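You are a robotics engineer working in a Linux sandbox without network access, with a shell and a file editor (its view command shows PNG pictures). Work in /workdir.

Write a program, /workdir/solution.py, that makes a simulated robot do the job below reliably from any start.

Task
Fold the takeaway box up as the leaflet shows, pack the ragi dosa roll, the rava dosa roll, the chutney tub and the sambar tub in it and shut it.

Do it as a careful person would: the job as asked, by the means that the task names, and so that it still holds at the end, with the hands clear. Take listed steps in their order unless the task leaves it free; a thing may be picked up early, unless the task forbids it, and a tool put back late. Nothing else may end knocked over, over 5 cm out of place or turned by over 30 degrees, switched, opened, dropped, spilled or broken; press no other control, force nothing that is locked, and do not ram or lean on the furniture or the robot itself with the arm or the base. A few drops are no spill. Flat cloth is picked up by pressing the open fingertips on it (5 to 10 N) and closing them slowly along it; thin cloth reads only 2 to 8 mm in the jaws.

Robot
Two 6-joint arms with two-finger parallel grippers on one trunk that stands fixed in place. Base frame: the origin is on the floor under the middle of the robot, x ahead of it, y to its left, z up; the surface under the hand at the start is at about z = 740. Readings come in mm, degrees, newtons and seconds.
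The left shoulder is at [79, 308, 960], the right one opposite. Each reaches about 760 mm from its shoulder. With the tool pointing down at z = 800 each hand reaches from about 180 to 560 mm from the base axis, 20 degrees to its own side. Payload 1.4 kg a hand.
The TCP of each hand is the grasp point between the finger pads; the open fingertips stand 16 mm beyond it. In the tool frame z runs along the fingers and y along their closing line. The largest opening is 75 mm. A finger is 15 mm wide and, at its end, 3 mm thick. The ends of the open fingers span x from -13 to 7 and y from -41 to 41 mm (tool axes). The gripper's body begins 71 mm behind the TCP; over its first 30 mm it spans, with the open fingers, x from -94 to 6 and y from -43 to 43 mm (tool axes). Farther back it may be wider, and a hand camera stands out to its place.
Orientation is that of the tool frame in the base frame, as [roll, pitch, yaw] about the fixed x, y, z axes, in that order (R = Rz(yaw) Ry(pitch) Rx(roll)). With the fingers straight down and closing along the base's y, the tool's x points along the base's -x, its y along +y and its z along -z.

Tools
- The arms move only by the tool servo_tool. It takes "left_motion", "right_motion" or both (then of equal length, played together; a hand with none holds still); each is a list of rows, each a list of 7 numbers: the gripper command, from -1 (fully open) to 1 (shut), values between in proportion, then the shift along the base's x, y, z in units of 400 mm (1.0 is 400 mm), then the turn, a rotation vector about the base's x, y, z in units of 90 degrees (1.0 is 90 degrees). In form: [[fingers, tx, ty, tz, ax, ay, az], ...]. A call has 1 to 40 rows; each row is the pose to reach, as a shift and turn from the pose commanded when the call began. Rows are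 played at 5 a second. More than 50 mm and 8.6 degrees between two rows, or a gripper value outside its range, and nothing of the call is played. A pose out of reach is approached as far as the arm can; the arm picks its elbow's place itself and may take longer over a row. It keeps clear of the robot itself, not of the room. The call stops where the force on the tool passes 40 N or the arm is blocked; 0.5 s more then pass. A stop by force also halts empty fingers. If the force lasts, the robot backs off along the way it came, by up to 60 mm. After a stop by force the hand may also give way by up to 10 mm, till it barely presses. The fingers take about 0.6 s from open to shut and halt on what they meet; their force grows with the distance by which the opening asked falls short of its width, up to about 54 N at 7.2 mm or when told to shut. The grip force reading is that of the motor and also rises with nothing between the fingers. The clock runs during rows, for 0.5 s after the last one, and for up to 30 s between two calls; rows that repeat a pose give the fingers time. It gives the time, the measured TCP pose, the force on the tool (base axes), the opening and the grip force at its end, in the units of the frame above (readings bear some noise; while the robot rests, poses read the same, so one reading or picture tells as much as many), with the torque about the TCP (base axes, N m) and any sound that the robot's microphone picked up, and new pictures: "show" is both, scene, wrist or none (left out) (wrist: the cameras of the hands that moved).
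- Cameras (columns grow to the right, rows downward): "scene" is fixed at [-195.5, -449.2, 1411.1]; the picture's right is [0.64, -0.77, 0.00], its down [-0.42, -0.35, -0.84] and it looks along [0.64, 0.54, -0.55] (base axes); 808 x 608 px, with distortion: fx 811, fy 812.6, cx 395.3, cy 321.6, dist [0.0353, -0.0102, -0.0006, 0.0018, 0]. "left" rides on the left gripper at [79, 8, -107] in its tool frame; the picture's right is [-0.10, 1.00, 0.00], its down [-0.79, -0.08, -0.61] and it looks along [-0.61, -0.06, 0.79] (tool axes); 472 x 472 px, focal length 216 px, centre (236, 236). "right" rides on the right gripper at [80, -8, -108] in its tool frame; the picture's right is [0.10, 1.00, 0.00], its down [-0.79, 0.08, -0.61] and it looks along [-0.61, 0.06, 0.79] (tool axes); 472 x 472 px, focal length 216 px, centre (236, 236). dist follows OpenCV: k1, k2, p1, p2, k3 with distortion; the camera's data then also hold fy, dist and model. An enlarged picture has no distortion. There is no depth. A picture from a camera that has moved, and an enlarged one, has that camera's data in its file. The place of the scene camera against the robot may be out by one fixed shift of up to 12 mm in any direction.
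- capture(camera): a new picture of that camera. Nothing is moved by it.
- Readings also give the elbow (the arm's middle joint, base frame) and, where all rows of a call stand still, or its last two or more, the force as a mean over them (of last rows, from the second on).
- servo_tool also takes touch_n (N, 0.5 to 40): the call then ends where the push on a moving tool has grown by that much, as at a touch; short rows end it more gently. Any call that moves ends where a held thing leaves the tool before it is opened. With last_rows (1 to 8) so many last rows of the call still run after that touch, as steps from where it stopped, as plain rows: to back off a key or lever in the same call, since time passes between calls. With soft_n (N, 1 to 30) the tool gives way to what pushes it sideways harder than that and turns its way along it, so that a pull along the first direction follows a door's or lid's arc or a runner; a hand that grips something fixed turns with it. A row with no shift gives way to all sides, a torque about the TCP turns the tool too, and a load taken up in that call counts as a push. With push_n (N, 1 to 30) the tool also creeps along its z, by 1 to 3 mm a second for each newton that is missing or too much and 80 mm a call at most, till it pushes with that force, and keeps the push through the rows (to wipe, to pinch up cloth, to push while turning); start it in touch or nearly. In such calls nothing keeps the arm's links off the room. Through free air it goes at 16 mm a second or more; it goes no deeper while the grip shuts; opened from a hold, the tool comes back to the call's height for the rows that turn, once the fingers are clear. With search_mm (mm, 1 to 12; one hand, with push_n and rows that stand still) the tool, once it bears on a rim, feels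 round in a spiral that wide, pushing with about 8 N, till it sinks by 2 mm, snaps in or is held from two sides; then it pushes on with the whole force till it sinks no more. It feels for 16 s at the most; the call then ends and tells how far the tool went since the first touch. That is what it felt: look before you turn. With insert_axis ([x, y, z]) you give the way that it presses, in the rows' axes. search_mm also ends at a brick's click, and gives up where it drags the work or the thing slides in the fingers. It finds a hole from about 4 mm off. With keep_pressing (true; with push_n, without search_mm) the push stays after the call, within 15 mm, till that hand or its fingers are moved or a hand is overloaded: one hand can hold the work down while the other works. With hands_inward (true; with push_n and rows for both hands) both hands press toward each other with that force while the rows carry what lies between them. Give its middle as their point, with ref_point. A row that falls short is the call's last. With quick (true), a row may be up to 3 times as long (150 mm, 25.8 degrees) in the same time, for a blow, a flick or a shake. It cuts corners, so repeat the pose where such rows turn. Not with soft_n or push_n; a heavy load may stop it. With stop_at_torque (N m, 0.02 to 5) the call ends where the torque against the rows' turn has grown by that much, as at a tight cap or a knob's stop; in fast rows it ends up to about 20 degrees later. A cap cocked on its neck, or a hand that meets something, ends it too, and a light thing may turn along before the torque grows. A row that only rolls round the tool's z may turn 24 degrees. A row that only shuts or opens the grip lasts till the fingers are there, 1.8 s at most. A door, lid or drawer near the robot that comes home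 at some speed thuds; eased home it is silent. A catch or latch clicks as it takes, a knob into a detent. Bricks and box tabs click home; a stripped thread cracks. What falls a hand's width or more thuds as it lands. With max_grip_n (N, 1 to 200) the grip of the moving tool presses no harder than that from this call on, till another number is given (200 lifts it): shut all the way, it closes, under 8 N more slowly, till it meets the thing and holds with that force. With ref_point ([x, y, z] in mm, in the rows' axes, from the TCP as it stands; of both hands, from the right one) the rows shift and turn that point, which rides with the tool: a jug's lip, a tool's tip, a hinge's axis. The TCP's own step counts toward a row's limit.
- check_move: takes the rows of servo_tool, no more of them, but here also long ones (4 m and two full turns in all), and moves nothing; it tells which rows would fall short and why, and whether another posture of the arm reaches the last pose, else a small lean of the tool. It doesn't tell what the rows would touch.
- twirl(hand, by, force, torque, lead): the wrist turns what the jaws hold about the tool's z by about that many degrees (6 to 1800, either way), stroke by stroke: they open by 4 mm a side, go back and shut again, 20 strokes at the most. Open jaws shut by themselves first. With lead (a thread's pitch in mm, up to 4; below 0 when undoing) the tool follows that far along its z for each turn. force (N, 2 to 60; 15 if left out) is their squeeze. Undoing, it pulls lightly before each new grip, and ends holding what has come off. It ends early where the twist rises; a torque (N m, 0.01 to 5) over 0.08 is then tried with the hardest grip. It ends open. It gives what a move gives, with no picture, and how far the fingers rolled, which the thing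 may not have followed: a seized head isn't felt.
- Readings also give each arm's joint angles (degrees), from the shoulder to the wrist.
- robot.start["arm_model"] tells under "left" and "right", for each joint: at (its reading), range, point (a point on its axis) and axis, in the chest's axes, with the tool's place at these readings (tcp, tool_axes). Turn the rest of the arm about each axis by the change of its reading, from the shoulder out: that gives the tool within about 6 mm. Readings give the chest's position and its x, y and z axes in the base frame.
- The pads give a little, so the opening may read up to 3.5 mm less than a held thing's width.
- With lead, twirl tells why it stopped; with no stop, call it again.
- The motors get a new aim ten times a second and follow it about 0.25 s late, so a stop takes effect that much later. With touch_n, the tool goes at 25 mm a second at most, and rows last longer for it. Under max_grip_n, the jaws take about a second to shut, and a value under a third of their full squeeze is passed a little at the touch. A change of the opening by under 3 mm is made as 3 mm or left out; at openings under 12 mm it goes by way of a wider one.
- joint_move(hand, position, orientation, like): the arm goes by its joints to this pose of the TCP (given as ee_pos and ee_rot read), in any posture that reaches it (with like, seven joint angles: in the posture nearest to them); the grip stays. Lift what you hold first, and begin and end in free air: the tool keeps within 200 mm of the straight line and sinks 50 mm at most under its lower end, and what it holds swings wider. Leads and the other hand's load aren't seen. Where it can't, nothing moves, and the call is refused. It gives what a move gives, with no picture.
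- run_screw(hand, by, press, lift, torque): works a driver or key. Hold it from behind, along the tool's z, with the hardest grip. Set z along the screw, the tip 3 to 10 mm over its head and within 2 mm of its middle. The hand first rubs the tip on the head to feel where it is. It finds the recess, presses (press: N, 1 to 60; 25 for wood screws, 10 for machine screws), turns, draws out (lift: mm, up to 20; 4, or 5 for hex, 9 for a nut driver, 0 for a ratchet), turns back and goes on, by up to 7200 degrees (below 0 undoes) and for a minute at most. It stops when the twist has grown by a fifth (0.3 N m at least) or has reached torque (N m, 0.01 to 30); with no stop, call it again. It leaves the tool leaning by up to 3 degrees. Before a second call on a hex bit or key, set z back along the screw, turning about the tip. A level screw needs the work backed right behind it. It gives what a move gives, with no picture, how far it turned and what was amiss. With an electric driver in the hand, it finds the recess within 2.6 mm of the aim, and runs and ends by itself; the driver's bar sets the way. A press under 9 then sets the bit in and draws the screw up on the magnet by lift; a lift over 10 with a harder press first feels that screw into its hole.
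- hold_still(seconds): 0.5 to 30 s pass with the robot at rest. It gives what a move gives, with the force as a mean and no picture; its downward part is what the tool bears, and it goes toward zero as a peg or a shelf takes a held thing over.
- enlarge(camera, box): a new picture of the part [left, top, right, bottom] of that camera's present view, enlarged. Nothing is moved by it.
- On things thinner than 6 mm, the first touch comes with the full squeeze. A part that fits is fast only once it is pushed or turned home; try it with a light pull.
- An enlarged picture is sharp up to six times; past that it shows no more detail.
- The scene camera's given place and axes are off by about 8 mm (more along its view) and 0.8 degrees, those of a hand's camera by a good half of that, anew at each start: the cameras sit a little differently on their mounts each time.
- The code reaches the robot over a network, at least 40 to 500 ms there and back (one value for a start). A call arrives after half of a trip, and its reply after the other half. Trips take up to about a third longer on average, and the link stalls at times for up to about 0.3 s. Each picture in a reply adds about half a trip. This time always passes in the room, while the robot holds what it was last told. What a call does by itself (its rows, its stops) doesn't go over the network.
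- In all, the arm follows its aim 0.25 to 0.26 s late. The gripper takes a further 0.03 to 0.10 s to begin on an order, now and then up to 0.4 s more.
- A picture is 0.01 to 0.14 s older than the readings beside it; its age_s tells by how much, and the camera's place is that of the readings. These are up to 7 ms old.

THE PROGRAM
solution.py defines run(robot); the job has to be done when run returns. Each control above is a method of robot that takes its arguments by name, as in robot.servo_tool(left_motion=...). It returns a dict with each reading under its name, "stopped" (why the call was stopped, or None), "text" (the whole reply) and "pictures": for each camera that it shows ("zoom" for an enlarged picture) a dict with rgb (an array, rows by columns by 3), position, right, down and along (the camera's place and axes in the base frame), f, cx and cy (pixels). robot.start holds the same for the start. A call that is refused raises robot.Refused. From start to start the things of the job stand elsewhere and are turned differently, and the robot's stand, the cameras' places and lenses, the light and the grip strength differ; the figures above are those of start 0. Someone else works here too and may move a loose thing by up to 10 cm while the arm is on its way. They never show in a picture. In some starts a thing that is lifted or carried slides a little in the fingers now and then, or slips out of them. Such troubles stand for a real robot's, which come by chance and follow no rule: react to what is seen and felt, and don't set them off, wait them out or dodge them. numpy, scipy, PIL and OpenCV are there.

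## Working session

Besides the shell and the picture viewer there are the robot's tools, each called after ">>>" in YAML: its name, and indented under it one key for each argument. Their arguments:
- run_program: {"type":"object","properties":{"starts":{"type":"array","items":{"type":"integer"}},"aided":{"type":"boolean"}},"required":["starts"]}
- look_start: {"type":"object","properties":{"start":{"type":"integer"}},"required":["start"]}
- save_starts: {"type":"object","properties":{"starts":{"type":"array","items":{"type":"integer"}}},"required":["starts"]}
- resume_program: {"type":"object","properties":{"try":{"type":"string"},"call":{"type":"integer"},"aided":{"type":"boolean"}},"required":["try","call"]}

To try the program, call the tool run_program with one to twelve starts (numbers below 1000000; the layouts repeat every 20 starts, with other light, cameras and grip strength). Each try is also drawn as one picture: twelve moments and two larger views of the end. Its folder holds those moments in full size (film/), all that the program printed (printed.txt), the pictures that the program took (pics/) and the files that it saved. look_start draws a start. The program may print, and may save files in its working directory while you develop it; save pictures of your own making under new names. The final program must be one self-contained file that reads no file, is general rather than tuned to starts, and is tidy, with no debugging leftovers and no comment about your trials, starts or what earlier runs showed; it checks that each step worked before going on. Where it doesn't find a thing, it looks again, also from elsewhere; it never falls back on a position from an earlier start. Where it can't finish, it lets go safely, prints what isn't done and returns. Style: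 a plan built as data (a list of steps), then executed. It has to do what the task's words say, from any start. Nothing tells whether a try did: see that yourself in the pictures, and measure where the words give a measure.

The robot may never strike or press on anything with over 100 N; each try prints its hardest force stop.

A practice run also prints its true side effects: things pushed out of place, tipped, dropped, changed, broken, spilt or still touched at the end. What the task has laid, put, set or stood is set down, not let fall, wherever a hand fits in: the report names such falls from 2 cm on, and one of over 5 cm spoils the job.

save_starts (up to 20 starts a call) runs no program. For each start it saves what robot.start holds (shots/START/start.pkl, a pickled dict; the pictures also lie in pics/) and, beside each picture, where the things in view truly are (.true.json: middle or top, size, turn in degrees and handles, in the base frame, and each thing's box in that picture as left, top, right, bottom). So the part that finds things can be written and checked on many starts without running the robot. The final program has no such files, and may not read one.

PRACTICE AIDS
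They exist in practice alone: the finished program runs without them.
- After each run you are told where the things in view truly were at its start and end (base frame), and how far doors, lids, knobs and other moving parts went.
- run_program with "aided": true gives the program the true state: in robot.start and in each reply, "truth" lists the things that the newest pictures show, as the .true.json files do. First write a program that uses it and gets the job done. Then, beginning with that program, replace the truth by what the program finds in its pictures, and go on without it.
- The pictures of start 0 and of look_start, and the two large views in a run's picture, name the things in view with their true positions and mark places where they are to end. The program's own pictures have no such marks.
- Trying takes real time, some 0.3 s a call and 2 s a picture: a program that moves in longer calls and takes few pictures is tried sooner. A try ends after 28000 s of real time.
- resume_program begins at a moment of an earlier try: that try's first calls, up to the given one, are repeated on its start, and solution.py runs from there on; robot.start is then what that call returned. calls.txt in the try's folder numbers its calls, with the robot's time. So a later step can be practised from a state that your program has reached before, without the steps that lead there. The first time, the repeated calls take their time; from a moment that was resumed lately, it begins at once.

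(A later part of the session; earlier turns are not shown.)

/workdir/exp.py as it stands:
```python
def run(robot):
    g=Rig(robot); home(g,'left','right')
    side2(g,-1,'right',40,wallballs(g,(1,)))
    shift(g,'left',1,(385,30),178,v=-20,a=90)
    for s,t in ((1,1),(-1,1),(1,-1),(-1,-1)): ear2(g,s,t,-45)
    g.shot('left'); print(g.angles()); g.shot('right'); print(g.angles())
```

```bash
cd /workdir && ls && wc -l src/*.py ops.py exp.py
```

```text
exp.py
mk.sh
ops.py
pics
runs
shots
solution.py
src
start0
tmp
   88 src/dev.py
   37 src/geo.py
   29 src/kin.py
  258 ops.py
    6 exp.py
  418 total
```

```bash
cd /workdir && cat src/kin.py src/dev.py src/geo.py
```

```text
import numpy as np
from scipy.spatial.transform import Rotation as Rot
UP=np.array([0,0,1.])
def unit(v):
    v=np.asarray(v,float); return v/np.linalg.norm(v)
def rot(axis,deg): return Rot.from_rotvec(unit(axis)*np.radians(deg)).as_matrix()
UPPER,FORE,WRIST,BEND=264.0,252.2,73.9,np.radians(13.8)
HAND=np.array([44.0,0,182.4])
FOOT={'left':np.array([60,300,960.]),'right':np.array([60,-300,960.])}
def ik(hand,tip,R):
    W=tip-R@HAND; d=W-FOOT[hand]; az=np.arctan2(d[1],d[0])
    er=np.array([np.cos(az),np.sin(az),0]); en=np.array([-er[1],er[0],0])
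    z=R[:,2]; pz=unit(z-en*(z@en)); q=d-WRIST*pz-20*er; D=np.hypot(q@er,q[2])
    a=np.arctan2(q[2],q@er)+np.arccos(np.clip((UPPER**2+D*D-FORE**2)/(2*UPPER*D),-1,1))
    fa=np.arctan2(q[2]-UPPER*np.sin(a),q@er-UPPER*np.cos(a)); x0=np.cross(en,pz)
    pitch=(fa-np.arctan2(pz[2],pz@er)-BEND+np.pi)%(2*np.pi)-np.pi
    return np.array([az,np.pi/2-a,a-fa+BEND,pitch,np.arcsin(z@en),np.arctan2(np.cross(x0,R[:,0])@z,x0@R[:,0])]),D
def fk(hand,q):
    er=np.array([np.cos(q[0]),np.sin(q[0]),0]); en=np.array([-er[1],er[0],0]); way=lambda a:er*np.cos(a)+UP*np.sin(a)
    a=np.pi/2-q[1]; fa=a-q[2]+BEND; pz=way(fa-q[3]-BEND)
    S=FOOT[hand]+20*er; E=S+UPPER*way(a); P=E+FORE*way(fa); W=P+WRIST*pz
    z=pz*np.cos(q[4])+en*np.sin(q[4]); x0=np.cross(en,pz); x=x0*np.cos(q[5])+np.cross(z,x0)*np.sin(q[5])
    R=np.column_stack([x,np.cross(z,x),z])
    return W+R@HAND,R,np.array([FOOT[hand],S,E,P,W,W]),np.array([UP,en,en,en,-x0,z])
def torques(hand,q,at,F,T=np.zeros(3)):
    _,_,pts,ax=fk(hand,q); return np.einsum('ij,ij->i',ax,np.cross(at-pts,F)/1000+T)
STIFF=np.array([280,300,280,17,15,10.])
def pressing(hand,tip,R,F,at=None):
    q,_=ik(hand,tip,R); return fk(hand,q+torques(hand,q,tip if at is None else at,np.asarray(F,float))/STIFF)[:2]
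import numpy as np, pickle
from PIL import Image
from scipy.spatial.transform import Rotation as Rot
np.set_printoptions(precision=1,suppress=True,linewidth=200)
UP=np.array([0,0,1.])
def unit(v):
    v=np.asarray(v,float); return v/np.linalg.norm(v)
def rot(axis,deg): return Rot.from_rotvec(unit(axis)*np.radians(deg)).as_matrix()
def aim(z,x):
    z=unit(z); x=np.asarray(x,float); x=unit(x-z*(x@z)); return np.column_stack([x,np.cross(z,x),z])
def lean(toward,deg):
    t=unit([toward[0],toward[1],0]); return -UP*np.cos(np.radians(deg))+t*np.sin(np.radians(deg))
TIP=np.array([0,0,16.])
class Rig:
    def __init__(s,robot):
        s.robot=robot; s.r=robot.start; s.cmd={h:s.pose(h) for h in ('left','right')}; s.n=0; s.log=[]; s.T={}; s.note()
        s.g={h:1-2*s.r[h+'_width']/75 if s.r[h+'_width']>1 else 1 for h in s.cmd}
        s.g={h:float(np.clip(g,-1,1)) for h,g in s.g.items()}
        s.sc=robot.start['pictures'].get('scene')
    def note(s):
        s.fresh=set()
        for t in s.r.get('truth',[]):
            n=t['name'].replace('takeaway box ',''); s.T[n]=t; s.fresh.add(n)
    def pose(s,h): return np.array(s.r[h+'_ee_pos'],float),Rot.from_euler('xyz',s.r[h+'_ee_rot'],degrees=True).as_matrix()
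    def tip(s,h,cmd=False):
        p,R=s.cmd[h] if cmd else s.pose(h); return p+R@TIP
    def box(s):
        b=s.T['takeaway box']; a=b['yaw']; return np.array(b['centre'][:2]+[740.]),rot(UP,a)
    def angles(s):
        ab=lambda n:''.join(w[0] for w in n.split())
        return ' '.join(f"{ab(n)}={t['now']:.0f}" for n,t in sorted(s.T.items()) if n in s.fresh and 'now' in t and abs(t['now'])>.6)
    def rep(s,tag,hs):
        b=s.T.get('takeaway box'); o=f"{tag} t={s.r['t']:.0f}"
        for h in hs:
            p,R=s.pose(h); o+=f" {h[0]}:{s.tip(h)} e{s.tip(h)-s.tip(h,1)} F{np.array(s.r[h+'_wrist_force']).round()} w{s.r[h+'_width']:.0f}"
        if b: o+=f" box{np.array(b['centre'],int)},{b['yaw']:.0f},{b['tilt']} "+s.angles()
        if s.r['stopped']: o+=' STOP '+s.r['stopped']
        for l in s.r['text'].split('\n'):
            if 'sound' in l or 'click' in l or 'heard' in l or 'short' in l: o+=' | '+l
        print(o)
    def go(s,tag='',step=30,hold=0,quiet=False,kw={},**paths):
        """paths: hand -> list of (tip, R, grip) waypoints, None keeps"""
        m=max(len(p) for p in paths.values()); rows={h:[] for h in paths}
        cur={h:(s.tip(h,1),s.cmd[h][1],s.g[h]) for h in paths}
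        for i in range(m):
            nxt={}; n=1
            for h,p in paths.items():
                w=p[min(i,len(p)-1)]; w=list(w)+[None]*(3-len(w))
                nxt[h]=tuple(c if v is None else v for c,v in zip(cur[h],w))
                n=max(n,np.linalg.norm(nxt[h][0]-cur[h][0])/step,np.degrees(Rot.from_matrix(nxt[h][1]@cur[h][1].T).magnitude())/7)
            n=int(np.ceil(n))
            for h in paths:
                rv=Rot.from_matrix(nxt[h][1]@cur[h][1].T).as_rotvec()
                for k in range(1,n+1):
                    R=Rot.from_rotvec(rv*k/n).as_matrix()@cur[h][1]
                    rows[h].append((cur[h][0]+(nxt[h][0]-cur[h][0])*k/n-R@TIP,R,nxt[h][2]))
            cur=nxt
        for h in rows: rows[h]+=[rows[h][-1]]*hold
        N=len(next(iter(rows.values())))
        for a in range(0,N,20):
            args={}
            for h in rows:
                p0,R0=s.cmd[h]
                args[h+'_motion']=[[float(g),*((p-p0)/400),*(Rot.from_matrix(R@R0.T).as_rotvec()/(np.pi/2))] for p,R,g in rows[h][a:a+20]]
            s.r=s.robot.servo_tool(**args,**kw); s.note()
            for h in rows:
                p,R,g=rows[h][a:a+20][-1]; s.cmd[h]=(p,R); s.g[h]=g
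            for l in s.r['text'].split('\n'):
                if 'sound' in l or 'click' in l or 'heard' in l: print('  ##',l[:100])
            s.log.append((tag,dict(s.cmd),{k:v for k,v in s.r.items() if k not in ('pictures','text')})); pickle.dump(s.log,open('log.pkl','wb'))
            if s.r['stopped'] or 'out of reach' in s.r['text']:
                print('  !!',tag,int(s.r['t']),(s.r['stopped'] or '')[:80],*[l[:5]+l[l.index('('):][:60] for l in s.r['text'].split('\n') if 'out of reach' in l])
                for h in rows:
                    if s.r['stopped'] or h+' hand out of reach' in s.r['text']: s.cmd[h]=s.pose(h)
                return False
        if not quiet: s.rep(tag,paths)
        return True
    def zoom(s,P,w,name=None):
        if s.sc is None: s.sc=s.robot.capture(camera='scene')['pictures']['scene']
        c=s.sc; d=np.array(P)-c['position']; z=d@c['along']; w=w*c['f']/z
        x=c['f']*d@c['right']/z+c['cx']; y=c['f']*d@c['down']/z+c['cy']
        x=np.clip(x,w,808-w); y=np.clip(y,w*.75,608-w*.75)
        r=s.robot.enlarge(camera='scene',box=[x-w,y-w*.75,x+w,y+w*.75]); s.save(r['pictures']['zoom'],name)
    def shot(s,cam,name=None):
        r=s.robot.capture(camera=cam); s.save(r['pictures'][cam],name)
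        if 'truth' in r: s.r['truth']=r['truth']; s.note()
    def save(s,p,name):
        s.n+=1; Image.fromarray(p['rgb']).save(f"v{s.n:02d}_{name or ''}.png")
cs=lambda a:(np.cos(np.radians(a)),np.sin(np.radians(a)))
LIMIT=np.radians([[-110,110],[-88,118],[-90,170],[-88,88],[-88,88],[-118,118]])
def chest(P,r): return np.linalg.norm(np.maximum(np.abs(P-[30,0,864])-[140,420,28],0),axis=1)-r
def balls(hand,tip,R,w):
    q,D=ik(hand,tip,R); _,_,pts,ax=fk(hand,q); s=8 if hand=='left' else -8
    L=np.array([[0,w/2,8,8],[0,-w/2,8,8],[-9,w/2,30,16],[-9,-w/2,30,16],[-22,w/2+6,62,24],[-22,-w/2-6,62,24],[-60,w/2+12,80,20],[-60,-w/2-12,80,20],
      [-20,20,102,28],[-20,-20,102,28],[-68,20,100,28],[-68,-20,100,28],[-44,0,145,34],[-44,0,185,42],[80,s,123,20],[45,0,143,12],[15,0,160,12]],float)
    P=tip+(L[:,:3]*[1,1,-1])@R.T; E,Pj=pts[2],pts[3]
    P=np.vstack([P,pts[4]+ax[4]*66,[Pj+(E-Pj)*f for f in (0,.25,.5,.75,1)]]); r=np.r_[L[:,3],40,54,40,40,40,50]
    m=min(np.degrees(np.minimum(q-LIMIT[:,0],LIMIT[:,1]-q)).min()*2,516-D)
    m=min(m,chest(P,r).min()-15)
    return P,r,m
def gap(a,b): return (np.linalg.norm(a[0][:,None]-b[0][None],axis=2)-a[1][:,None]-b[1][None]).min()
def pickhold(hand,spots,work,F,obst=None,cap=35):
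    wb=(np.vstack([w[0] for w in work]),np.concatenate([w[1] for w in work])); best=(-1e9,)
    for k,p in enumerate(spots):
      for ln in (0,15,30):
        for az in range(0,360,30) if ln else (0,):
          for ca in range(0,360,30):
            R=aim(lean(cs(az),ln),[*cs(ca),0]); b=balls(hand,p,R,0)
            if b[2]<5: continue
            c=pressing(hand,p,R,F); b2=balls(hand,*c,0); b3=balls(hand,p+UP*70,R,0)
            m=min(b[2]+15,b2[2]+20,b3[2]+20,gap(b,wb),gap(b2,wb),cap)
            if obst is not None: m=min(m,gap((b[0][2:],b[1][2:]),obst)*2+5)
            sc=m-.15*np.linalg.norm(c[0]-p)-1.5*k-.02*abs(np.degrees(ik(hand,p,R)[0][5]))
            if sc>best[0]: best=(sc,p,R,(k,ln,az,ca,round(m)))
    best[3][-1]<12 and print('hold',hand,best[3]); return best[1],best[2]
def joints(g,hand,tip,R,grip=None,n=8):
    a=ik(hand,g.tip(hand,1),g.cmd[hand][1])[0]; b=ik(hand,tip,R)[0]; t0=g.tip(hand,1)
    return [(t0+(tip-t0)*k/n,fk(hand,a+(b-a)*k/n)[1],grip) for k in range(1,n+1)]
HOME={'left':(np.array([330,330,900.]),aim(-UP,[-1,0,0])),'right':(np.array([330,-330,900.]),aim(-UP,[-1,0,0]))}
def up(g,h,z=840):
    t=g.tip(h,1).copy(); m=g.tip(h); t[:2]=m[:2]; t[2]=max(z,t[2]); return [(t,g.pose(h)[1])]
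def home(g,*hs):
    g.go('',quiet=True,**{h:up(g,h) for h in hs}); g.go('',quiet=True,**{h:joints(g,h,*HOME[h]) for h in hs})
grip=lambda w:1-2*w/75
other=lambda h:'left' if h=='right' else 'right'
```

```bash
cd /workdir && cat ops.py exp.py
```

```text
class Hold:
    def __init__(s,g,h,p,R,dn=19): s.g,s.h,s.p,s.R,s.dn=g,h,p,R,dn
    def down(s):
        g=s.g; g.go('',quiet=True,**{s.h:joints(g,s.h,s.p+UP*95,s.R,1)})
        g.go('',step=15,quiet=True,**{s.h:[(s.p+UP*6,)]}); g.go('',step=5,quiet=True,hold=1,**{s.h:[pressing(s.h,s.p,s.R,-8*UP)]})
        g.go('',step=8,quiet=True,**{s.h:[s.way(np.zeros(3))]})
    def way(s,F): return pressing(s.h,s.g.tip(s.h),s.R,-s.dn*UP-.6*np.array([F[0],F[1],0]))
    def off(s):
        g=s.g; g.go('',step=10,quiet=True,**{s.h:[(g.tip(s.h),s.R),(g.tip(s.h)+UP*15,)]})
def side(g,s,wh,v=-20,ln=8,Fn=13,M=.45):
    hh=other(wh); o,B=g.box(); U,V=B[:,0],B[:,1]; W=lambda u,v,z:o+B@np.array([u,v,z],float)
    name=('right' if s>0 else 'left')+' side'
    H,N=W(91.6*s,v,0),-s*U
    C=lambda r,a,z=0:H-N*r*cs(a)[0]+UP*(r*cs(a)[1]+z)
    T=lambda a:N*cs(a)[1]+UP*cs(a)[0]
    best=(-1e9,)
    for c in (1,-1):
        R=aim(lean(N,ln),c*V); Y=R[:,1]*np.sign(R[:,1]@N)
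        work=[balls(wh,*pressing(wh,C(r,a)+Y*w/2,R,F),w) for r,a,w,F in ((62,0,75,0*N),(45,0,75,N*Fn),(45,45,75,N*Fn),(38,90,30,N*8),(42,135,30,T(135)*8),(42,175,30,-UP*8))]; m=min(b[2] for b in work)
        if m>best[0]: best=(m,R,Y,work)
    m,R,Y,work=best; print('work margin',round(m))
    vs=np.sign((FOOT[hh]-o)@V)
    ho=Hold(g,hh,*pickhold(hh,[W(a*s,v+b*vs,2) for a,b in ((-10,20),(-25,20),(-10,45),(-25,45),(-40,20),(-40,45))],work,-20*UP-N*9)); ho.down()
    g.go('',quiet=True,**{wh:joints(g,wh,C(62,0,80)+Y*37.5,R,-1)})
    g.go('',step=15,quiet=True,**{wh:[(C(62,0,20)+Y*37.5,)]})
    g.go('',step=8,quiet=True,**{wh:[(C(62,0,-4)+Y*37.5,)]},hold=1)
    now=lambda:g.tip(wh)-g.pose(wh)[1][:,1]*np.sign(R[:,1]@N)*g.r[wh+'_width']/2
    z0=now()[2]-740; out=f'z0={z0:.1f}'
    def st(c,F,w=75):
        nonlocal out
        g.go('',step=8,quiet=True,**{wh:[(*pressing(wh,c+Y*w/2,R,F,c),grip(w))],hh:[ho.way(F)]}); t=now()-H; f=np.array(g.r[wh+'_wrist_force'])
        out+=f" |{-t@N:.0f},{t[2]-z0:.0f} F{-f@N:.0f},{f[2]:.0f} h{g.r[hh+'_wrist_force'][2]:.0f}:{g.T[name]['now']:.0f}"
        return now()
    flat=lambda p,z:np.array([p[0],p[1],740+z0+z])
    p=st(C(53,0,z0),N*3-UP*1.5)
    p=st(flat(p,0),N*Fn*.55-UP*3)
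    p=st(flat(p,0),N*Fn-UP*4)
    a0=0
    for a in (6,14,23,33):
        p=st(flat(p,53*cs(a)[1])+N*53*(cs(a0)[0]-cs(a)[0]),N*Fn*(1+a/150)); a0=a
    g.go('',step=12,quiet=True,**{wh:[(p+Y*37.5,R),(C(68,12,z0)+Y*37.5,R),(C(66,0,z0+2)+Y*37.5,R)],hh:[ho.way(0*N)]})
    print(out,(g.box()[0]-o)[:2],g.angles()); out=''
    p=st(C(52,0,z0+2),N*5); p=st(flat(p,2),N*Fn); a0=10
    for a in (25,40):
        p=st(flat(p,53*cs(a)[1]-10)+N*53*(cs(a0)[0]-cs(a)[0]),N*Fn); a0=a
    for x,z,F in ((22,26,N*11),(5,28,N*10),(-12,28,N*9-UP*3)): st(H-N*x+UP*(z+z0),F,50)
    print(out,(g.box()[0]-o)[:2]); out=''
    for a in (130,148): st(C(36,a,z0)+N*4*cs(a)[1],T(a)*9,30)
    print(out,(g.box()[0]-o)[:2])
    g.go('',step=12,quiet=True,**{wh:[(C(44,a,z0+3)+Y*15,R) for a in range(130,60,-20)]+[(C(60,80,10)+Y*15,)]})
    ho.off(); home(g,wh,hh); print('rest',g.angles(),(g.box()[0]-o)[:2])

def drag(g,goal,yaw,vs=(-30,220),f=8):
    o,B=g.box(); y0=g.T['takeaway box']['yaw']; dy=(yaw-y0+180)%360-180; goal=np.array([*goal,740.])
    P=[o+B@[0,v,3] for v in vs]; hs=('left','right') if P[0][1]>P[1][1] else ('right','left')
    at=lambda k,v:o+(goal-o)*k+rot(UP,y0+dy*k)@[0,v,3]
    Rs={h:max((aim(lean(p-FOOT[h],ln),[*cs(ca),0]) for ca in range(0,360,30) for ln in (0,15)),key=lambda R:min(balls(h,at(k,v)+UP*z,R,0)[2] for k in (0,1) for z in (0,40))) for h,v,p in zip(hs,vs,P)}
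    g.go('',quiet=True,**{h:joints(g,h,p+UP*80,Rs[h],1) for h,p in zip(hs,P)})
    g.go('',quiet=True,step=10,hold=1,**{h:[(p+UP*3,),pressing(h,p,Rs[h],-f*UP)] for h,p in zip(hs,P)})
    z={h:UP*(g.tip(h)[2]-743) for h in hs}; n=max(2,int(max(np.linalg.norm(at(1,v)-at(0,v)) for v in vs)/12))
    g.go('',quiet=True,step=12,hold=2,**{h:[pressing(h,at(k/n,v)+z[h],Rs[h],-f*UP+.7*f*unit(at(k/n,v)-at(k/n-.01,v))) for k in range(1,n+1)] for h,v in zip(hs,vs)})
    g.go('',quiet=True,step=10,**{h:[(g.tip(h),Rs[h]),(g.tip(h)+UP*20,)] for h in hs})
    home(g,*hs); print('dragged',g.box()[0][:2],g.T['takeaway box']['yaw'])
def wallballs(g,ss=(1,-1)):
    o,B=g.box(); P=[o+B@[s*94,v,52] for s in ss for v in range(-90,91,15)]+[o+B@[s*(94-r*cs(e)[1]),t*(93+r*cs(e)[0]),50] for s in ss for t in (1,-1) for e in (-40,70,90) for r in (20,40,58)]; return np.array(P),np.full(len(P),2.)
def ear(g,s,t,e0=0,z=27,r=40,goal=160,a=70):
    o,B=g.box(); U,V=B[:,0],B[:,1]; W=lambda u,v,z:o+B@np.array([u,v,z],float)
    sd='right' if s>0 else 'left'; name=sd+(' back' if t>0 else ' front')+' ear'
    H=W(s*92.6,t*93.2,z); N=-s*U; E=t*V; out=-N*38/np.tan(np.radians(a))
    D=lambda e:E*cs(e)[0]+N*cs(e)[1]
    opts=[]
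    for wh in ('left','right'):
      for c in (1,-1):
        Re=lambda e:aim(-UP,c*D(e)); rr=r+4*c
        m=min(balls(wh,H+out+D(e0)*rr+UP*h,Re(e0),40)[2] for h in (0,40)); ways=[]
        for e in range(e0,goal+1,10):
            b=balls(wh,H+D(e)*rr,Re(e),3)
            if b[2]<4: break
            ways.append((H+D(e)*rr,Re(e),1)); m=min(m,b[2]+10)
        if len(ways)>8: opts.append((min(m,20)+len(ways)*3+5*(np.sign((FOOT[wh]-o)@V)==t),m,wh,c,ways))
    _,m,wh,c,ways=max(opts,key=lambda x:x[0]); hh=other(wh); print(name,wh,c,'margin',round(m),'to',e0+10*len(ways)-10)
    p0,R0,_=ways[0]; work=[balls(wh,p,R,3) for p,R,_ in ways[::2]]+[balls(wh,p0+out,R0,40)]
    ho=Hold(g,hh,*pickhold(hh,[W(a*s,b*t,2) for a,b in ((0,-20),(-25,-20),(0,-50),(-30,-50),(-45,-60),(-40,30),(-40,70))],work,-15*UP,wallballs(g)),15); ho.down()
    g.go('',quiet=True,**{wh:joints(g,wh,p0+out+UP*45,R0,grip(40))+[(p0+out,R0)]})
    g.go('',quiet=True,hold=3,**{wh:[(p0+out*.5,R0,1)]}); out=f"w{g.r[wh+'_width']:.0f}"
    for i in range(0,len(ways),4):
        g.go('',quiet=True,step=12,**{wh:ways[i:i+4]}); out+=f" {g.T[name]['now']:.0f}/{g.T.get(sd+' side',{}).get('now',0):.0f}"
    print(out,'w',g.r[wh+'_width']); g.zoom(H,110)
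    g.go('',quiet=True,**{wh:ways[:8:-1]}); p,R,_=ways[9] if len(ways)>9 else ways[-1]
    g.go('',quiet=True,step=12,hold=2,**{wh:[(p,R,grip(35)),(p+UP*5,),(p+UP*50,)]})
    ho.off(); home(g,wh,hh); print('rest',g.angles(),(g.box()[0]-o)[:2])
def front(g,wh,ln=8,Fn=10):
    hh=other(wh); o,B=g.box(); U,V=B[:,0],B[:,1]; W=lambda u,v,z:o+B@np.array([u,v,z],float)
    H,N=W(0,-96.5,0),V
    C=lambda r,a,z=0:H-N*r*cs(a)[0]+UP*(r*cs(a)[1]+z)
    P=lambda x,z:H+N*x+UP*z
    c=max((1,-1),key=lambda c:balls(wh,C(80,0),aim(lean(N,8),c*U),75)[2]); Rl=lambda l:aim(lean(N,l),c*U); Yl=lambda l:N*cs(l)[0]+UP*cs(l)[1]
    R,Y=Rl(ln),Yl(ln)
    work=[balls(wh,P(x,z),Rl(l),w) for x,z,l,w in ((-60,5,8,75),(0,90,20,50),(35,55,20,50),(20,20,5,40))]
    ho=Hold(g,hh,*pickhold(hh,[W(a,b,2) for a,b in ((0,20),(0,35),(0,50))],work,-18*UP-N*7,wallballs(g)),18); ho.down()
    g.go('',quiet=True,**{wh:joints(g,wh,C(121,0,80)+Y*37.5,R,-1)})
    g.go('',step=15,quiet=True,**{wh:[(C(121,0,20)+Y*37.5,)]})
    g.go('',step=8,quiet=True,**{wh:[(C(121,0,-4)+Y*37.5,)]},hold=1)
    fing=lambda k:g.tip(wh)+k*g.pose(wh)[1][:,1]*np.sign(R[:,1]@N)*g.r[wh+'_width']/2
    z0=fing(-1)[2]-740; out=f'z0={z0:.1f}'
    def st(c,F,w=75,l=ln,k=-1,hold=0,nl=False):
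        nonlocal out
        g.go('',step=8,quiet=True,hold=hold,**{wh:[(*pressing(wh,c-k*Yl(l)*w/2,Rl(l),F,c),grip(w))],hh:[ho.way(F)]}); t=fing(k)-H; f=np.array(g.r[wh+'_wrist_force']); T=g.T
        out+=f" |{t@N:.0f},{t[2]-z0:.0f} F{-f@N:.0f},{f[2]:.0f}:{T['front wall']['now']:.0f}/{T['wall top']['now']:.0f}/{T['inner wall']['now']:.0f}"+(f" w{g.r[wh+'_width']:.0f} e{T['right front ear']['now']:.0f}" if nl else '')
        return fing(k)
    flat=lambda p,z:np.array([p[0],p[1],740+z0+z])
    p=st(C(111,0,z0),N*3-UP*1.5); p=st(flat(p,0),N*Fn*.6-UP*3); p=st(flat(p,0),N*Fn-UP*3); a0=0
    for a in (4,12,22,32,42):
        p=st(flat(p,111*cs(a)[1])+N*111*(cs(a0)[0]-cs(a)[0]),N*Fn*.9-UP*a/20); a0=a
    g.go('',step=12,quiet=True,**{wh:[(p+Y*37.5,R),(C(125,22,z0)+Y*37.5,R),(C(135,5,z0)+Y*37.5,R),(C(135,5,z0),Rl(35),1)],hh:[ho.way(0*N)]})
    print(out,(g.box()[0]-o)[:2],g.angles()); out=''
    for x,z,f in ((-104,5,3),(-96,16,7),(-80,14,7),(-60,7,8),(-52,10,11),(-47,22,11),(-36,34,11),(-20,42,10),(0,44,10)): st(P(x,z+z0),N*f,0,35,1)
    print(out); out=''; g.zoom(P(0,50),130)
    for x,z,w,f,d in ((2,62,0,8,-2),(14,82,0,8,0),(30,78,42,8,3),(37,67,48,7,5),(40,56,50,6,6)): st(P(x,z+z0),N*f-UP*d,w,35,1,nl=True)
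    print(out); out=''; g.zoom(P(0,50),130)
    for x,z,w,l,f in ((38,41,43,25,6),(29,27,30,12,5),(18,19,19,0,3),(10,16,10,0,0),(5,16,0,0,0)): st(P(x,z+z0),N*5-UP*f,w,l,1,1,True)
    print(out); out=''; g.zoom(P(0,50),130)
    g.go('',quiet=True,step=12,hold=2,**{wh:[(P(3,14),None,grip(40)),(P(3,20),),(P(3,90),)]})
    ho.off(); home(g,wh,hh); print('rest',g.angles(),(g.box()[0]-o)[:2])
def felt(g,h,at):
    q=ik(h,g.tip(h),g.pose(h)[1])[0]; tau=(ik(h,g.tip(h,1),g.cmd[h][1])[0]-q)*STIFF
    J=np.array([torques(h,q,at,e) for e in np.eye(3)]).T; w=1/np.array([1,1,1,.2,.2,.2])
    return np.linalg.lstsq(J*w[:,None],tau*w,rcond=None)[0]
class Fold:
    """plane coords: x inward from hinge, z up"""
    def __init__(s,g,wh,H,N,names,spots,extra=(),dn=18,obst=None):
        s.g,s.wh,s.H,s.N,s.names=g,wh,H,N,names; A=np.cross(N,UP); s.z0=0; s.out=''
        def work(c):
            s.A=c*A; return [balls(wh,*pressing(wh,s.P(x,z)+s.Y(l)*w/2,s.R(l),N*f),w) for x,z,l,w,f in ((-62,0,8,75,0),(-50,0,8,75,10),(0,45,8,50,7),(40,10,8,20,0),*extra)]
        c=max((1,-1),key=lambda c:min(b[2] for b in work(c))); wk=work(c); print('margin',round(min(b[2] for b in wk)))
        s.ho=Hold(g,other(wh),*pickhold(other(wh),spots,wk,-dn*UP-N*6,obst),dn); s.ho.down(); s.o=g.box()[0]
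    def R(s,l): return aim(lean(s.N,l),s.A)
    def Y(s,l): return s.N*cs(l)[0]+UP*cs(l)[1]
    def P(s,x,z): return s.H+s.N*x+UP*(z+s.z0)
    def fing(s,k=-1):
        y=s.g.pose(s.wh)[1][:,1]; return s.g.tip(s.wh)+k*y*np.sign(y@s.N)*s.g.r[s.wh+'_width']/2
    def xz(s,k=-1): t=s.fing(k)-s.H; return np.array([t@s.N,t[2]-s.z0])
    def F(s,k=-1): f=felt(s.g,s.wh,s.fing(k)); return np.array([f@s.N,f[2]])
    def put(s,x,z,f=(0,0),w=75,l=8,k=-1,hold=0,step=8,say=True):
        g=s.g; c=s.P(x,z); F=s.N*f[0]+UP*f[1]
        g.go('',step=step,quiet=True,hold=hold,**{s.wh:[(*pressing(s.wh,c-k*s.Y(l)*w/2,s.R(l),F,c),grip(w))],s.ho.h:[s.ho.way(F)]})
        if say: s.out+=" |%.0f,%.0f F%.0f,%.0f:"%(*s.xz(k),*s.F(k))+'/'.join(f"{g.T[n]['now']:.0f}" for n in s.names)
    def track(s,x,z,w=75,l=8,k=-1,lo=(-3,-12),hi=(12,8),**kw):
        f=np.clip(s.F(k),lo,hi); s.put(x+.6*f[0],z,f,w,l,k,**kw)
    def say(s): print(s.out,(s.g.box()[0]-s.o)[:2]); s.out=''
    def land(s,x,l=8):
        g=s.g; g.go('',quiet=True,**{s.wh:joints(g,s.wh,s.P(x,90)+s.Y(l)*37.5,s.R(l),-1)})
        s.put(x,20,step=15,say=False); s.put(x,-4,hold=1,say=False); s.z0=s.xz()[1]
    def lift(s,r,Fn,angs):
        s.put(-r,0,(3,-1.5)); s.put(s.xz()[0],0,(Fn*.6,-2.5)); s.put(s.xz()[0],0,(Fn,-3)); a0=0
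        for a in angs: s.put(s.xz()[0]+r*(cs(a0)[0]-cs(a)[0]),r*cs(a)[1],(Fn,0)); a0=a
    def done(s):
        s.ho.off(); home(s.g,s.wh,s.ho.h); print('rest',s.g.angles(),(s.g.box()[0]-s.o)[:2])
def frame(g):
    o,B=g.box(); return B[:,0],B[:,1],lambda u,v,z=0:o+B@np.array([u,v,z],float)
FW=('front wall','wall top','inner wall')
def prefold(g,wh):
    U,V,W=frame(g); f=Fold(g,wh,W(0,-153),V,FW,[W(a,b,2) for a,b in ((0,-10),(0,10),(0,30))],obst=wallballs(g))
    f.land(-64); f.lift(54.5,8,(5,15,28,42,55))
    f.put(f.xz()[0]+10,58,(7,0)); f.put(f.xz()[0]+11,68,(6,-1)); f.say()
    x,z=f.xz(); f.put(x-8,z); f.put(-66,30); f.put(-72,8,w=0,l=35,step=15); f.put(-48,5,w=0,l=35); f.say()
    for x,z in ((-42,9),(-35,14),(-26,19),(-16,24),(-5,28),(7,30)): f.track(x,z,0,35,hi=(8,4))
    f.say()
    for x,z,l in ((18,29,25),(28,24,15),(36,16,8),(41,8,8),(42,5,8)): f.track(x,z,0,l,hi=(8,4))
    f.say(); g.zoom(f.H,110)
    for x,z in ((36,25),(22,42),(0,50),(-20,50),(-30,90)): f.put(x,z,w=0,step=14,say=False)
    f.done()
def rollover(g,wh):
    U,V,W=frame(g); f=Fold(g,wh,W(0,-96.5),V,FW+('right front ear',),[W(a,b,2) for a,b in ((0,30),(0,45),(0,60))],extra=((0,40,25,75,0),),obst=wallballs(g))
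    f.land(-70); f.put(-52,2,(5,0)); f.put(f.xz()[0],2,(12,0)); a0=5
    for a in (14,24,36): f.put(f.xz()[0]+55*(cs(a0)[0]-cs(a)[0]),55*cs(a)[1]-2,(12,0)); a0=a
    f.say(); x,z=f.xz(); f.put(x-8,z); f.put(-64,12); f.put(-62,2,l=28); f.put(-44,3,(2,0),l=28); f.say()
    for a in (28,45,60,75,85): f.track(-42*cs(a)[0]-1.5,42*cs(a)[1],l=min(a,47),hi=(14,5))
    f.track(-3,42,l=47,hi=(14,5)); f.say(); g.zoom(f.P(0,40),110)
    for xi,zi,zo in ((40,84,42),(36,70,42),(34,58,40),(33,46,36),(28,37,33),(20,31,30),(12,29,29),(7,29,29),(2,29,29)):
        w=np.hypot(xi+1.5,zi-zo); l=np.degrees(np.arctan2(zi-zo,xi+1.5))
        f.track(-1.5,zo,w,l,lo=(0,-12),hi=(16,3),hold=1); f.out+=f" w{g.r[wh+'_width']:.0f}"
    f.say(); g.zoom(f.P(0,40),110)
    f.put(-1.5,29,w=9,l=0); f.put(-16,29,w=40,l=0); f.put(-16,90,w=40,l=0); f.say(); f.done()

def side2(g,s,wh,v,obst=None):
    U,V,W=frame(g); sd='right' if s>0 else 'left'; vs=np.sign((FOOT[other(wh)]-W(0,0))@V)
    f=Fold(g,wh,W(91.6*s,v),-s*U,(sd+' side',),[W(a*s,v+b*vs,2) for a,b in ((0,30),(0,45),(-12,45),(0,60))],dn=22,obst=obst)
    f.land(-62); f.lift(53,13,(6,14,23,33)); f.say()
    x,z=f.xz(); f.put(x-4,z,say=False); f.put(-67,14,say=False); f.put(-66,2,say=False); f.put(-52,2,(5,0)); f.put(f.xz()[0],2,(13,0)); a0=10
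    for a in (25,40): f.put(f.xz()[0]+53*(cs(a0)[0]-cs(a)[0]),53*cs(a)[1]-10,(13,0)); a0=a
    for a in (55,75,95,112,126): f.track(-44*cs(a)[0]-1.5,44*cs(a)[1],75 if a<80 else 40,lo=(0,-4),hi=(9,2))
    f.say()
    for x,z in ((36,33),(43,26),(46,18),(46,13),(46,13)): f.track(x,z,25,lo=(2,-20),hi=(4,0))
    f.say()
    for a in (150,125,105,88): f.put(-45*cs(a)[0]-3,45*cs(a)[1]+2,w=25,step=9,say=False)
    f.put(-12,46,w=45,say=False); f.put(-12,80,w=45,step=20,say=False); f.done()
def drag1(g,h,goal,yaw,v=30,f=14):
    o,B=g.box(); y0=g.T['takeaway box']['yaw']; dy=(yaw-y0+180)%360-180; goal=np.array([*goal,740.])
    at=lambda k:o+(goal-o)*k+rot(UP,y0+dy*k)@[0,v,3]
    R0=max((aim(-UP,[*cs(ca),0]) for ca in range(0,360,15)),key=lambda R:min(balls(h,at(k)+UP*z,rot(UP,dy*k)@R,75)[2] for k in (0,1) for z in (0,60)))
    g.go('',quiet=True,**{h:joints(g,h,at(0)+UP*80,R0,-1)})
    g.go('',quiet=True,step=12,hold=1,**{h:[(at(0)+UP*3,),pressing(h,at(0),R0,-f*UP)]})
    z=UP*(g.tip(h)[2]-743); n=max(2,int(np.linalg.norm(at(1)-at(0))/12),int(abs(dy)/4)); d=unit(at(1)-at(0))
    g.go('',quiet=True,step=12,hold=1,**{h:[pressing(h,at(k/n)+z,rot(UP,dy*k/n)@R0,-f*UP+.5*f*d) for k in range(1,n+1)]})
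    print('drag',g.tip(h)-at(1),g.box()[0]-goal,g.T['takeaway box']['yaw']-yaw,felt(g,h,g.tip(h)))
    g.go('',quiet=True,step=10,**{h:[(g.tip(h),g.pose(h)[1]),(g.tip(h)+UP*20,)]}); home(g,h); print('dragged',g.box()[0][:2],g.T['takeaway box']['yaw'])

def shift(g,h,s,goal,yaw,v=0,a=85):
    o,B=g.box(); y0=g.T['takeaway box']['yaw']; dy=(yaw-y0+180)%360-180; goal=np.array([*goal,740.])
    at=lambda k:o+(goal-o)*k+rot(UP,y0+dy*k)@[s*(91.6+30*cs(a)[0]),v,30]
    R0=max((aim(-UP,c*B[:,1]) for c in (1,-1)),key=lambda R:min(balls(h,at(k)+UP*z,rot(UP,dy*k)@R,30)[2] for k in (0,1) for z in (0,40)))
    g.go('',quiet=True,**{h:joints(g,h,at(0)+UP*50,R0,grip(40))+[(at(0),)]}); g.go('',quiet=True,hold=3,**{h:[(at(0),R0,1)]})
    n=max(2,int(np.linalg.norm(at(1)-at(0))/12),int(abs(dy)/4))
    g.go('',quiet=True,step=12,hold=1,**{h:[(at(k/n)+UP*1,rot(UP,dy*k/n)@R0) for k in range(1,n+1)]})
    g.go('',quiet=True,step=15,hold=1,**{h:[(None,None,grip(30)),(at(1)+UP*3,),(at(1)+UP*50,)]}); home(g,h); print('shifted',g.box()[0][:2],g.T['takeaway box']['yaw'],g.angles())
def ear2(g,s,t,e0,z=27,r=40,goal=161,a=90):
    U,V,W=frame(g); o=W(0,0); sd='right' if s>0 else 'left'; name=sd+(' back' if t>0 else ' front')+' ear'
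    H=W(s*(91.6+z*cs(a)[0]),t*93.2,z); N=-s*U; E=t*V; D=lambda e:E*cs(e)[0]+N*cs(e)[1]
    while e0<80:
        opts=[]
        for wh in ('left','right'):
          for c in (1,-1):
            for es in (e0,e0+12):
              Re=lambda e:aim(-UP,c*D(e)); rr=r+4*c
              m=min(balls(wh,H+D(e0)*rr+UP*h,Re(es),40)[2] for h in (0,40)); ways=[]
              if m<3: continue
              for e in [*range(es,goal,10),goal]:
                b=balls(wh,H+D(e)*rr,Re(e),3)
                if b[2]<4: break
                ways.append((H+D(e)*rr,Re(e),1)); m=min(m,b[2]+10); top=e
              if ways: opts.append((min(m,20)+min(top,155)*.5+10*(np.sign((FOOT[wh]-o)@V)==t)-(es-e0)*.2,m,wh,c,ways,top,H+D(e0)*rr,es))
        _,m,wh,c,ways,top,p0,es=max(opts,key=lambda x:x[0]); hh=other(wh); out=f'{name} {wh} {c} m{m:.0f} {e0}..{top}'
        R0=ways[0][1]; work=[balls(wh,p,R,3) for p,R,_ in ways[::2]]+[balls(wh,p0,R0,40)]
        ho=Hold(g,hh,*pickhold(hh,[W(a*s,b*t,2) for a,b in ((0,-20),(-25,-20),(0,-50),(-30,-50),(-45,-60),(-40,30),(-40,70))],work,-12*UP,wallballs(g)),12); ho.down()
        g.go('',quiet=True,**{wh:joints(g,wh,p0+UP*45,R0,grip(40))+[(p0,R0)]})
        g.go('',quiet=True,hold=3,**{wh:[ways[0]]}); out+=f" w{g.r[wh+'_width']:.0f}"
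        for i in range(0,len(ways),7):
            g.go('',quiet=True,step=12,**{wh:ways[i:i+7]}); out+=f" {g.T[name]['now']:.0f}"
        e0=int(.59*(top-12)); k=max(0,(e0+3-es)//10)
        g.go('',quiet=True,**{wh:ways[:k:-1] or ways[-1:]}); p,R,_=ways[min(k+1,len(ways)-1)]
        g.go('',quiet=True,step=12,hold=2,**{wh:[(p,R,grip(35)),(p+UP*5,),(p+UP*50,)]})
        ho.off(); home(g,wh,hh); print(out,'rest',g.angles(),(g.box()[0]-o)[:2])

def front2(g,wh):
    U,V,W=frame(g); f=Fold(g,wh,W(0,-96.5),V,FW+('right front ear','right side','left side'),[W(a,b,2) for a,b in ((0,20),(0,35),(0,50))],extra=((0,40,35,75,0),(-120,0,8,75,0)),obst=wallballs(g))
    f.land(-121); f.put(-111,0,(3,-1.5),say=False); f.put(f.xz()[0],0,(5,-2.5),say=False); f.put(f.xz()[0],0,(8,-3),say=False)
    for dx,z in ((0,5),(2,14),(4,26),(7,37),(9,46),(10,58),(11,68)): f.put(f.xz()[0]+dx,z,(8-z/35,0))
    f.say(); x,z=f.xz(); f.put(x-8,z,say=False); f.put(-124,30,say=False); f.put(-130,8,w=0,l=35,step=15,say=False); f.put(-106,4,w=0,l=35)
    for x,z in ((-101,14),(-96,27),(-88,40),(-76,48),(-60,45),(-43,39),(-26,41),(-12,44),(-4,48)): f.track(x,z,0,35,lo=(4,-2),hi=(9,3))
    f.say(); g.shot('right')
    for x,z,w,l in ((-4,64,0,35),(5,82,20,35),(15,83,52,35),(25,78,52,35),(33,68,52,33),(37,57,52,30),(36,45,50,26),(31,35,43,21)): f.track(x,z,w,l,1,lo=(0,-9),hi=(4,1))
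    f.say(); g.zoom(f.P(0,40),110); g.shot('right')
    for xi,zi,zo in ((29,34,22),(23,27,22),(16,22.5,22),(8,22,22),(2,22,22)):
        w=np.hypot(xi+1.5,zi-zo); l=np.degrees(np.arctan2(zi-zo,xi+1.5))
        f.put(3,zo,(9,-3 if w>25 else 0),w,l,hold=1); f.out+=f" w{g.r[wh+'_width']:.0f}"
    f.say(); g.zoom(f.P(0,40),110); g.shot('right')
    f.put(-1.5,22,w=9,l=0); f.put(-26,22,w=65,l=0); f.say(); g.shot('right')
def run(robot):
    g=Rig(robot); home(g,'left','right')
    side2(g,-1,'right',40,wallballs(g,(1,)))
    shift(g,'left',1,(385,30),178,v=-20,a=90)
    for s,t in ((1,1),(-1,1),(1,-1),(-1,-1)): ear2(g,s,t,-45)
    g.shot('left'); print(g.angles()); g.shot('right'); print(g.angles())
```

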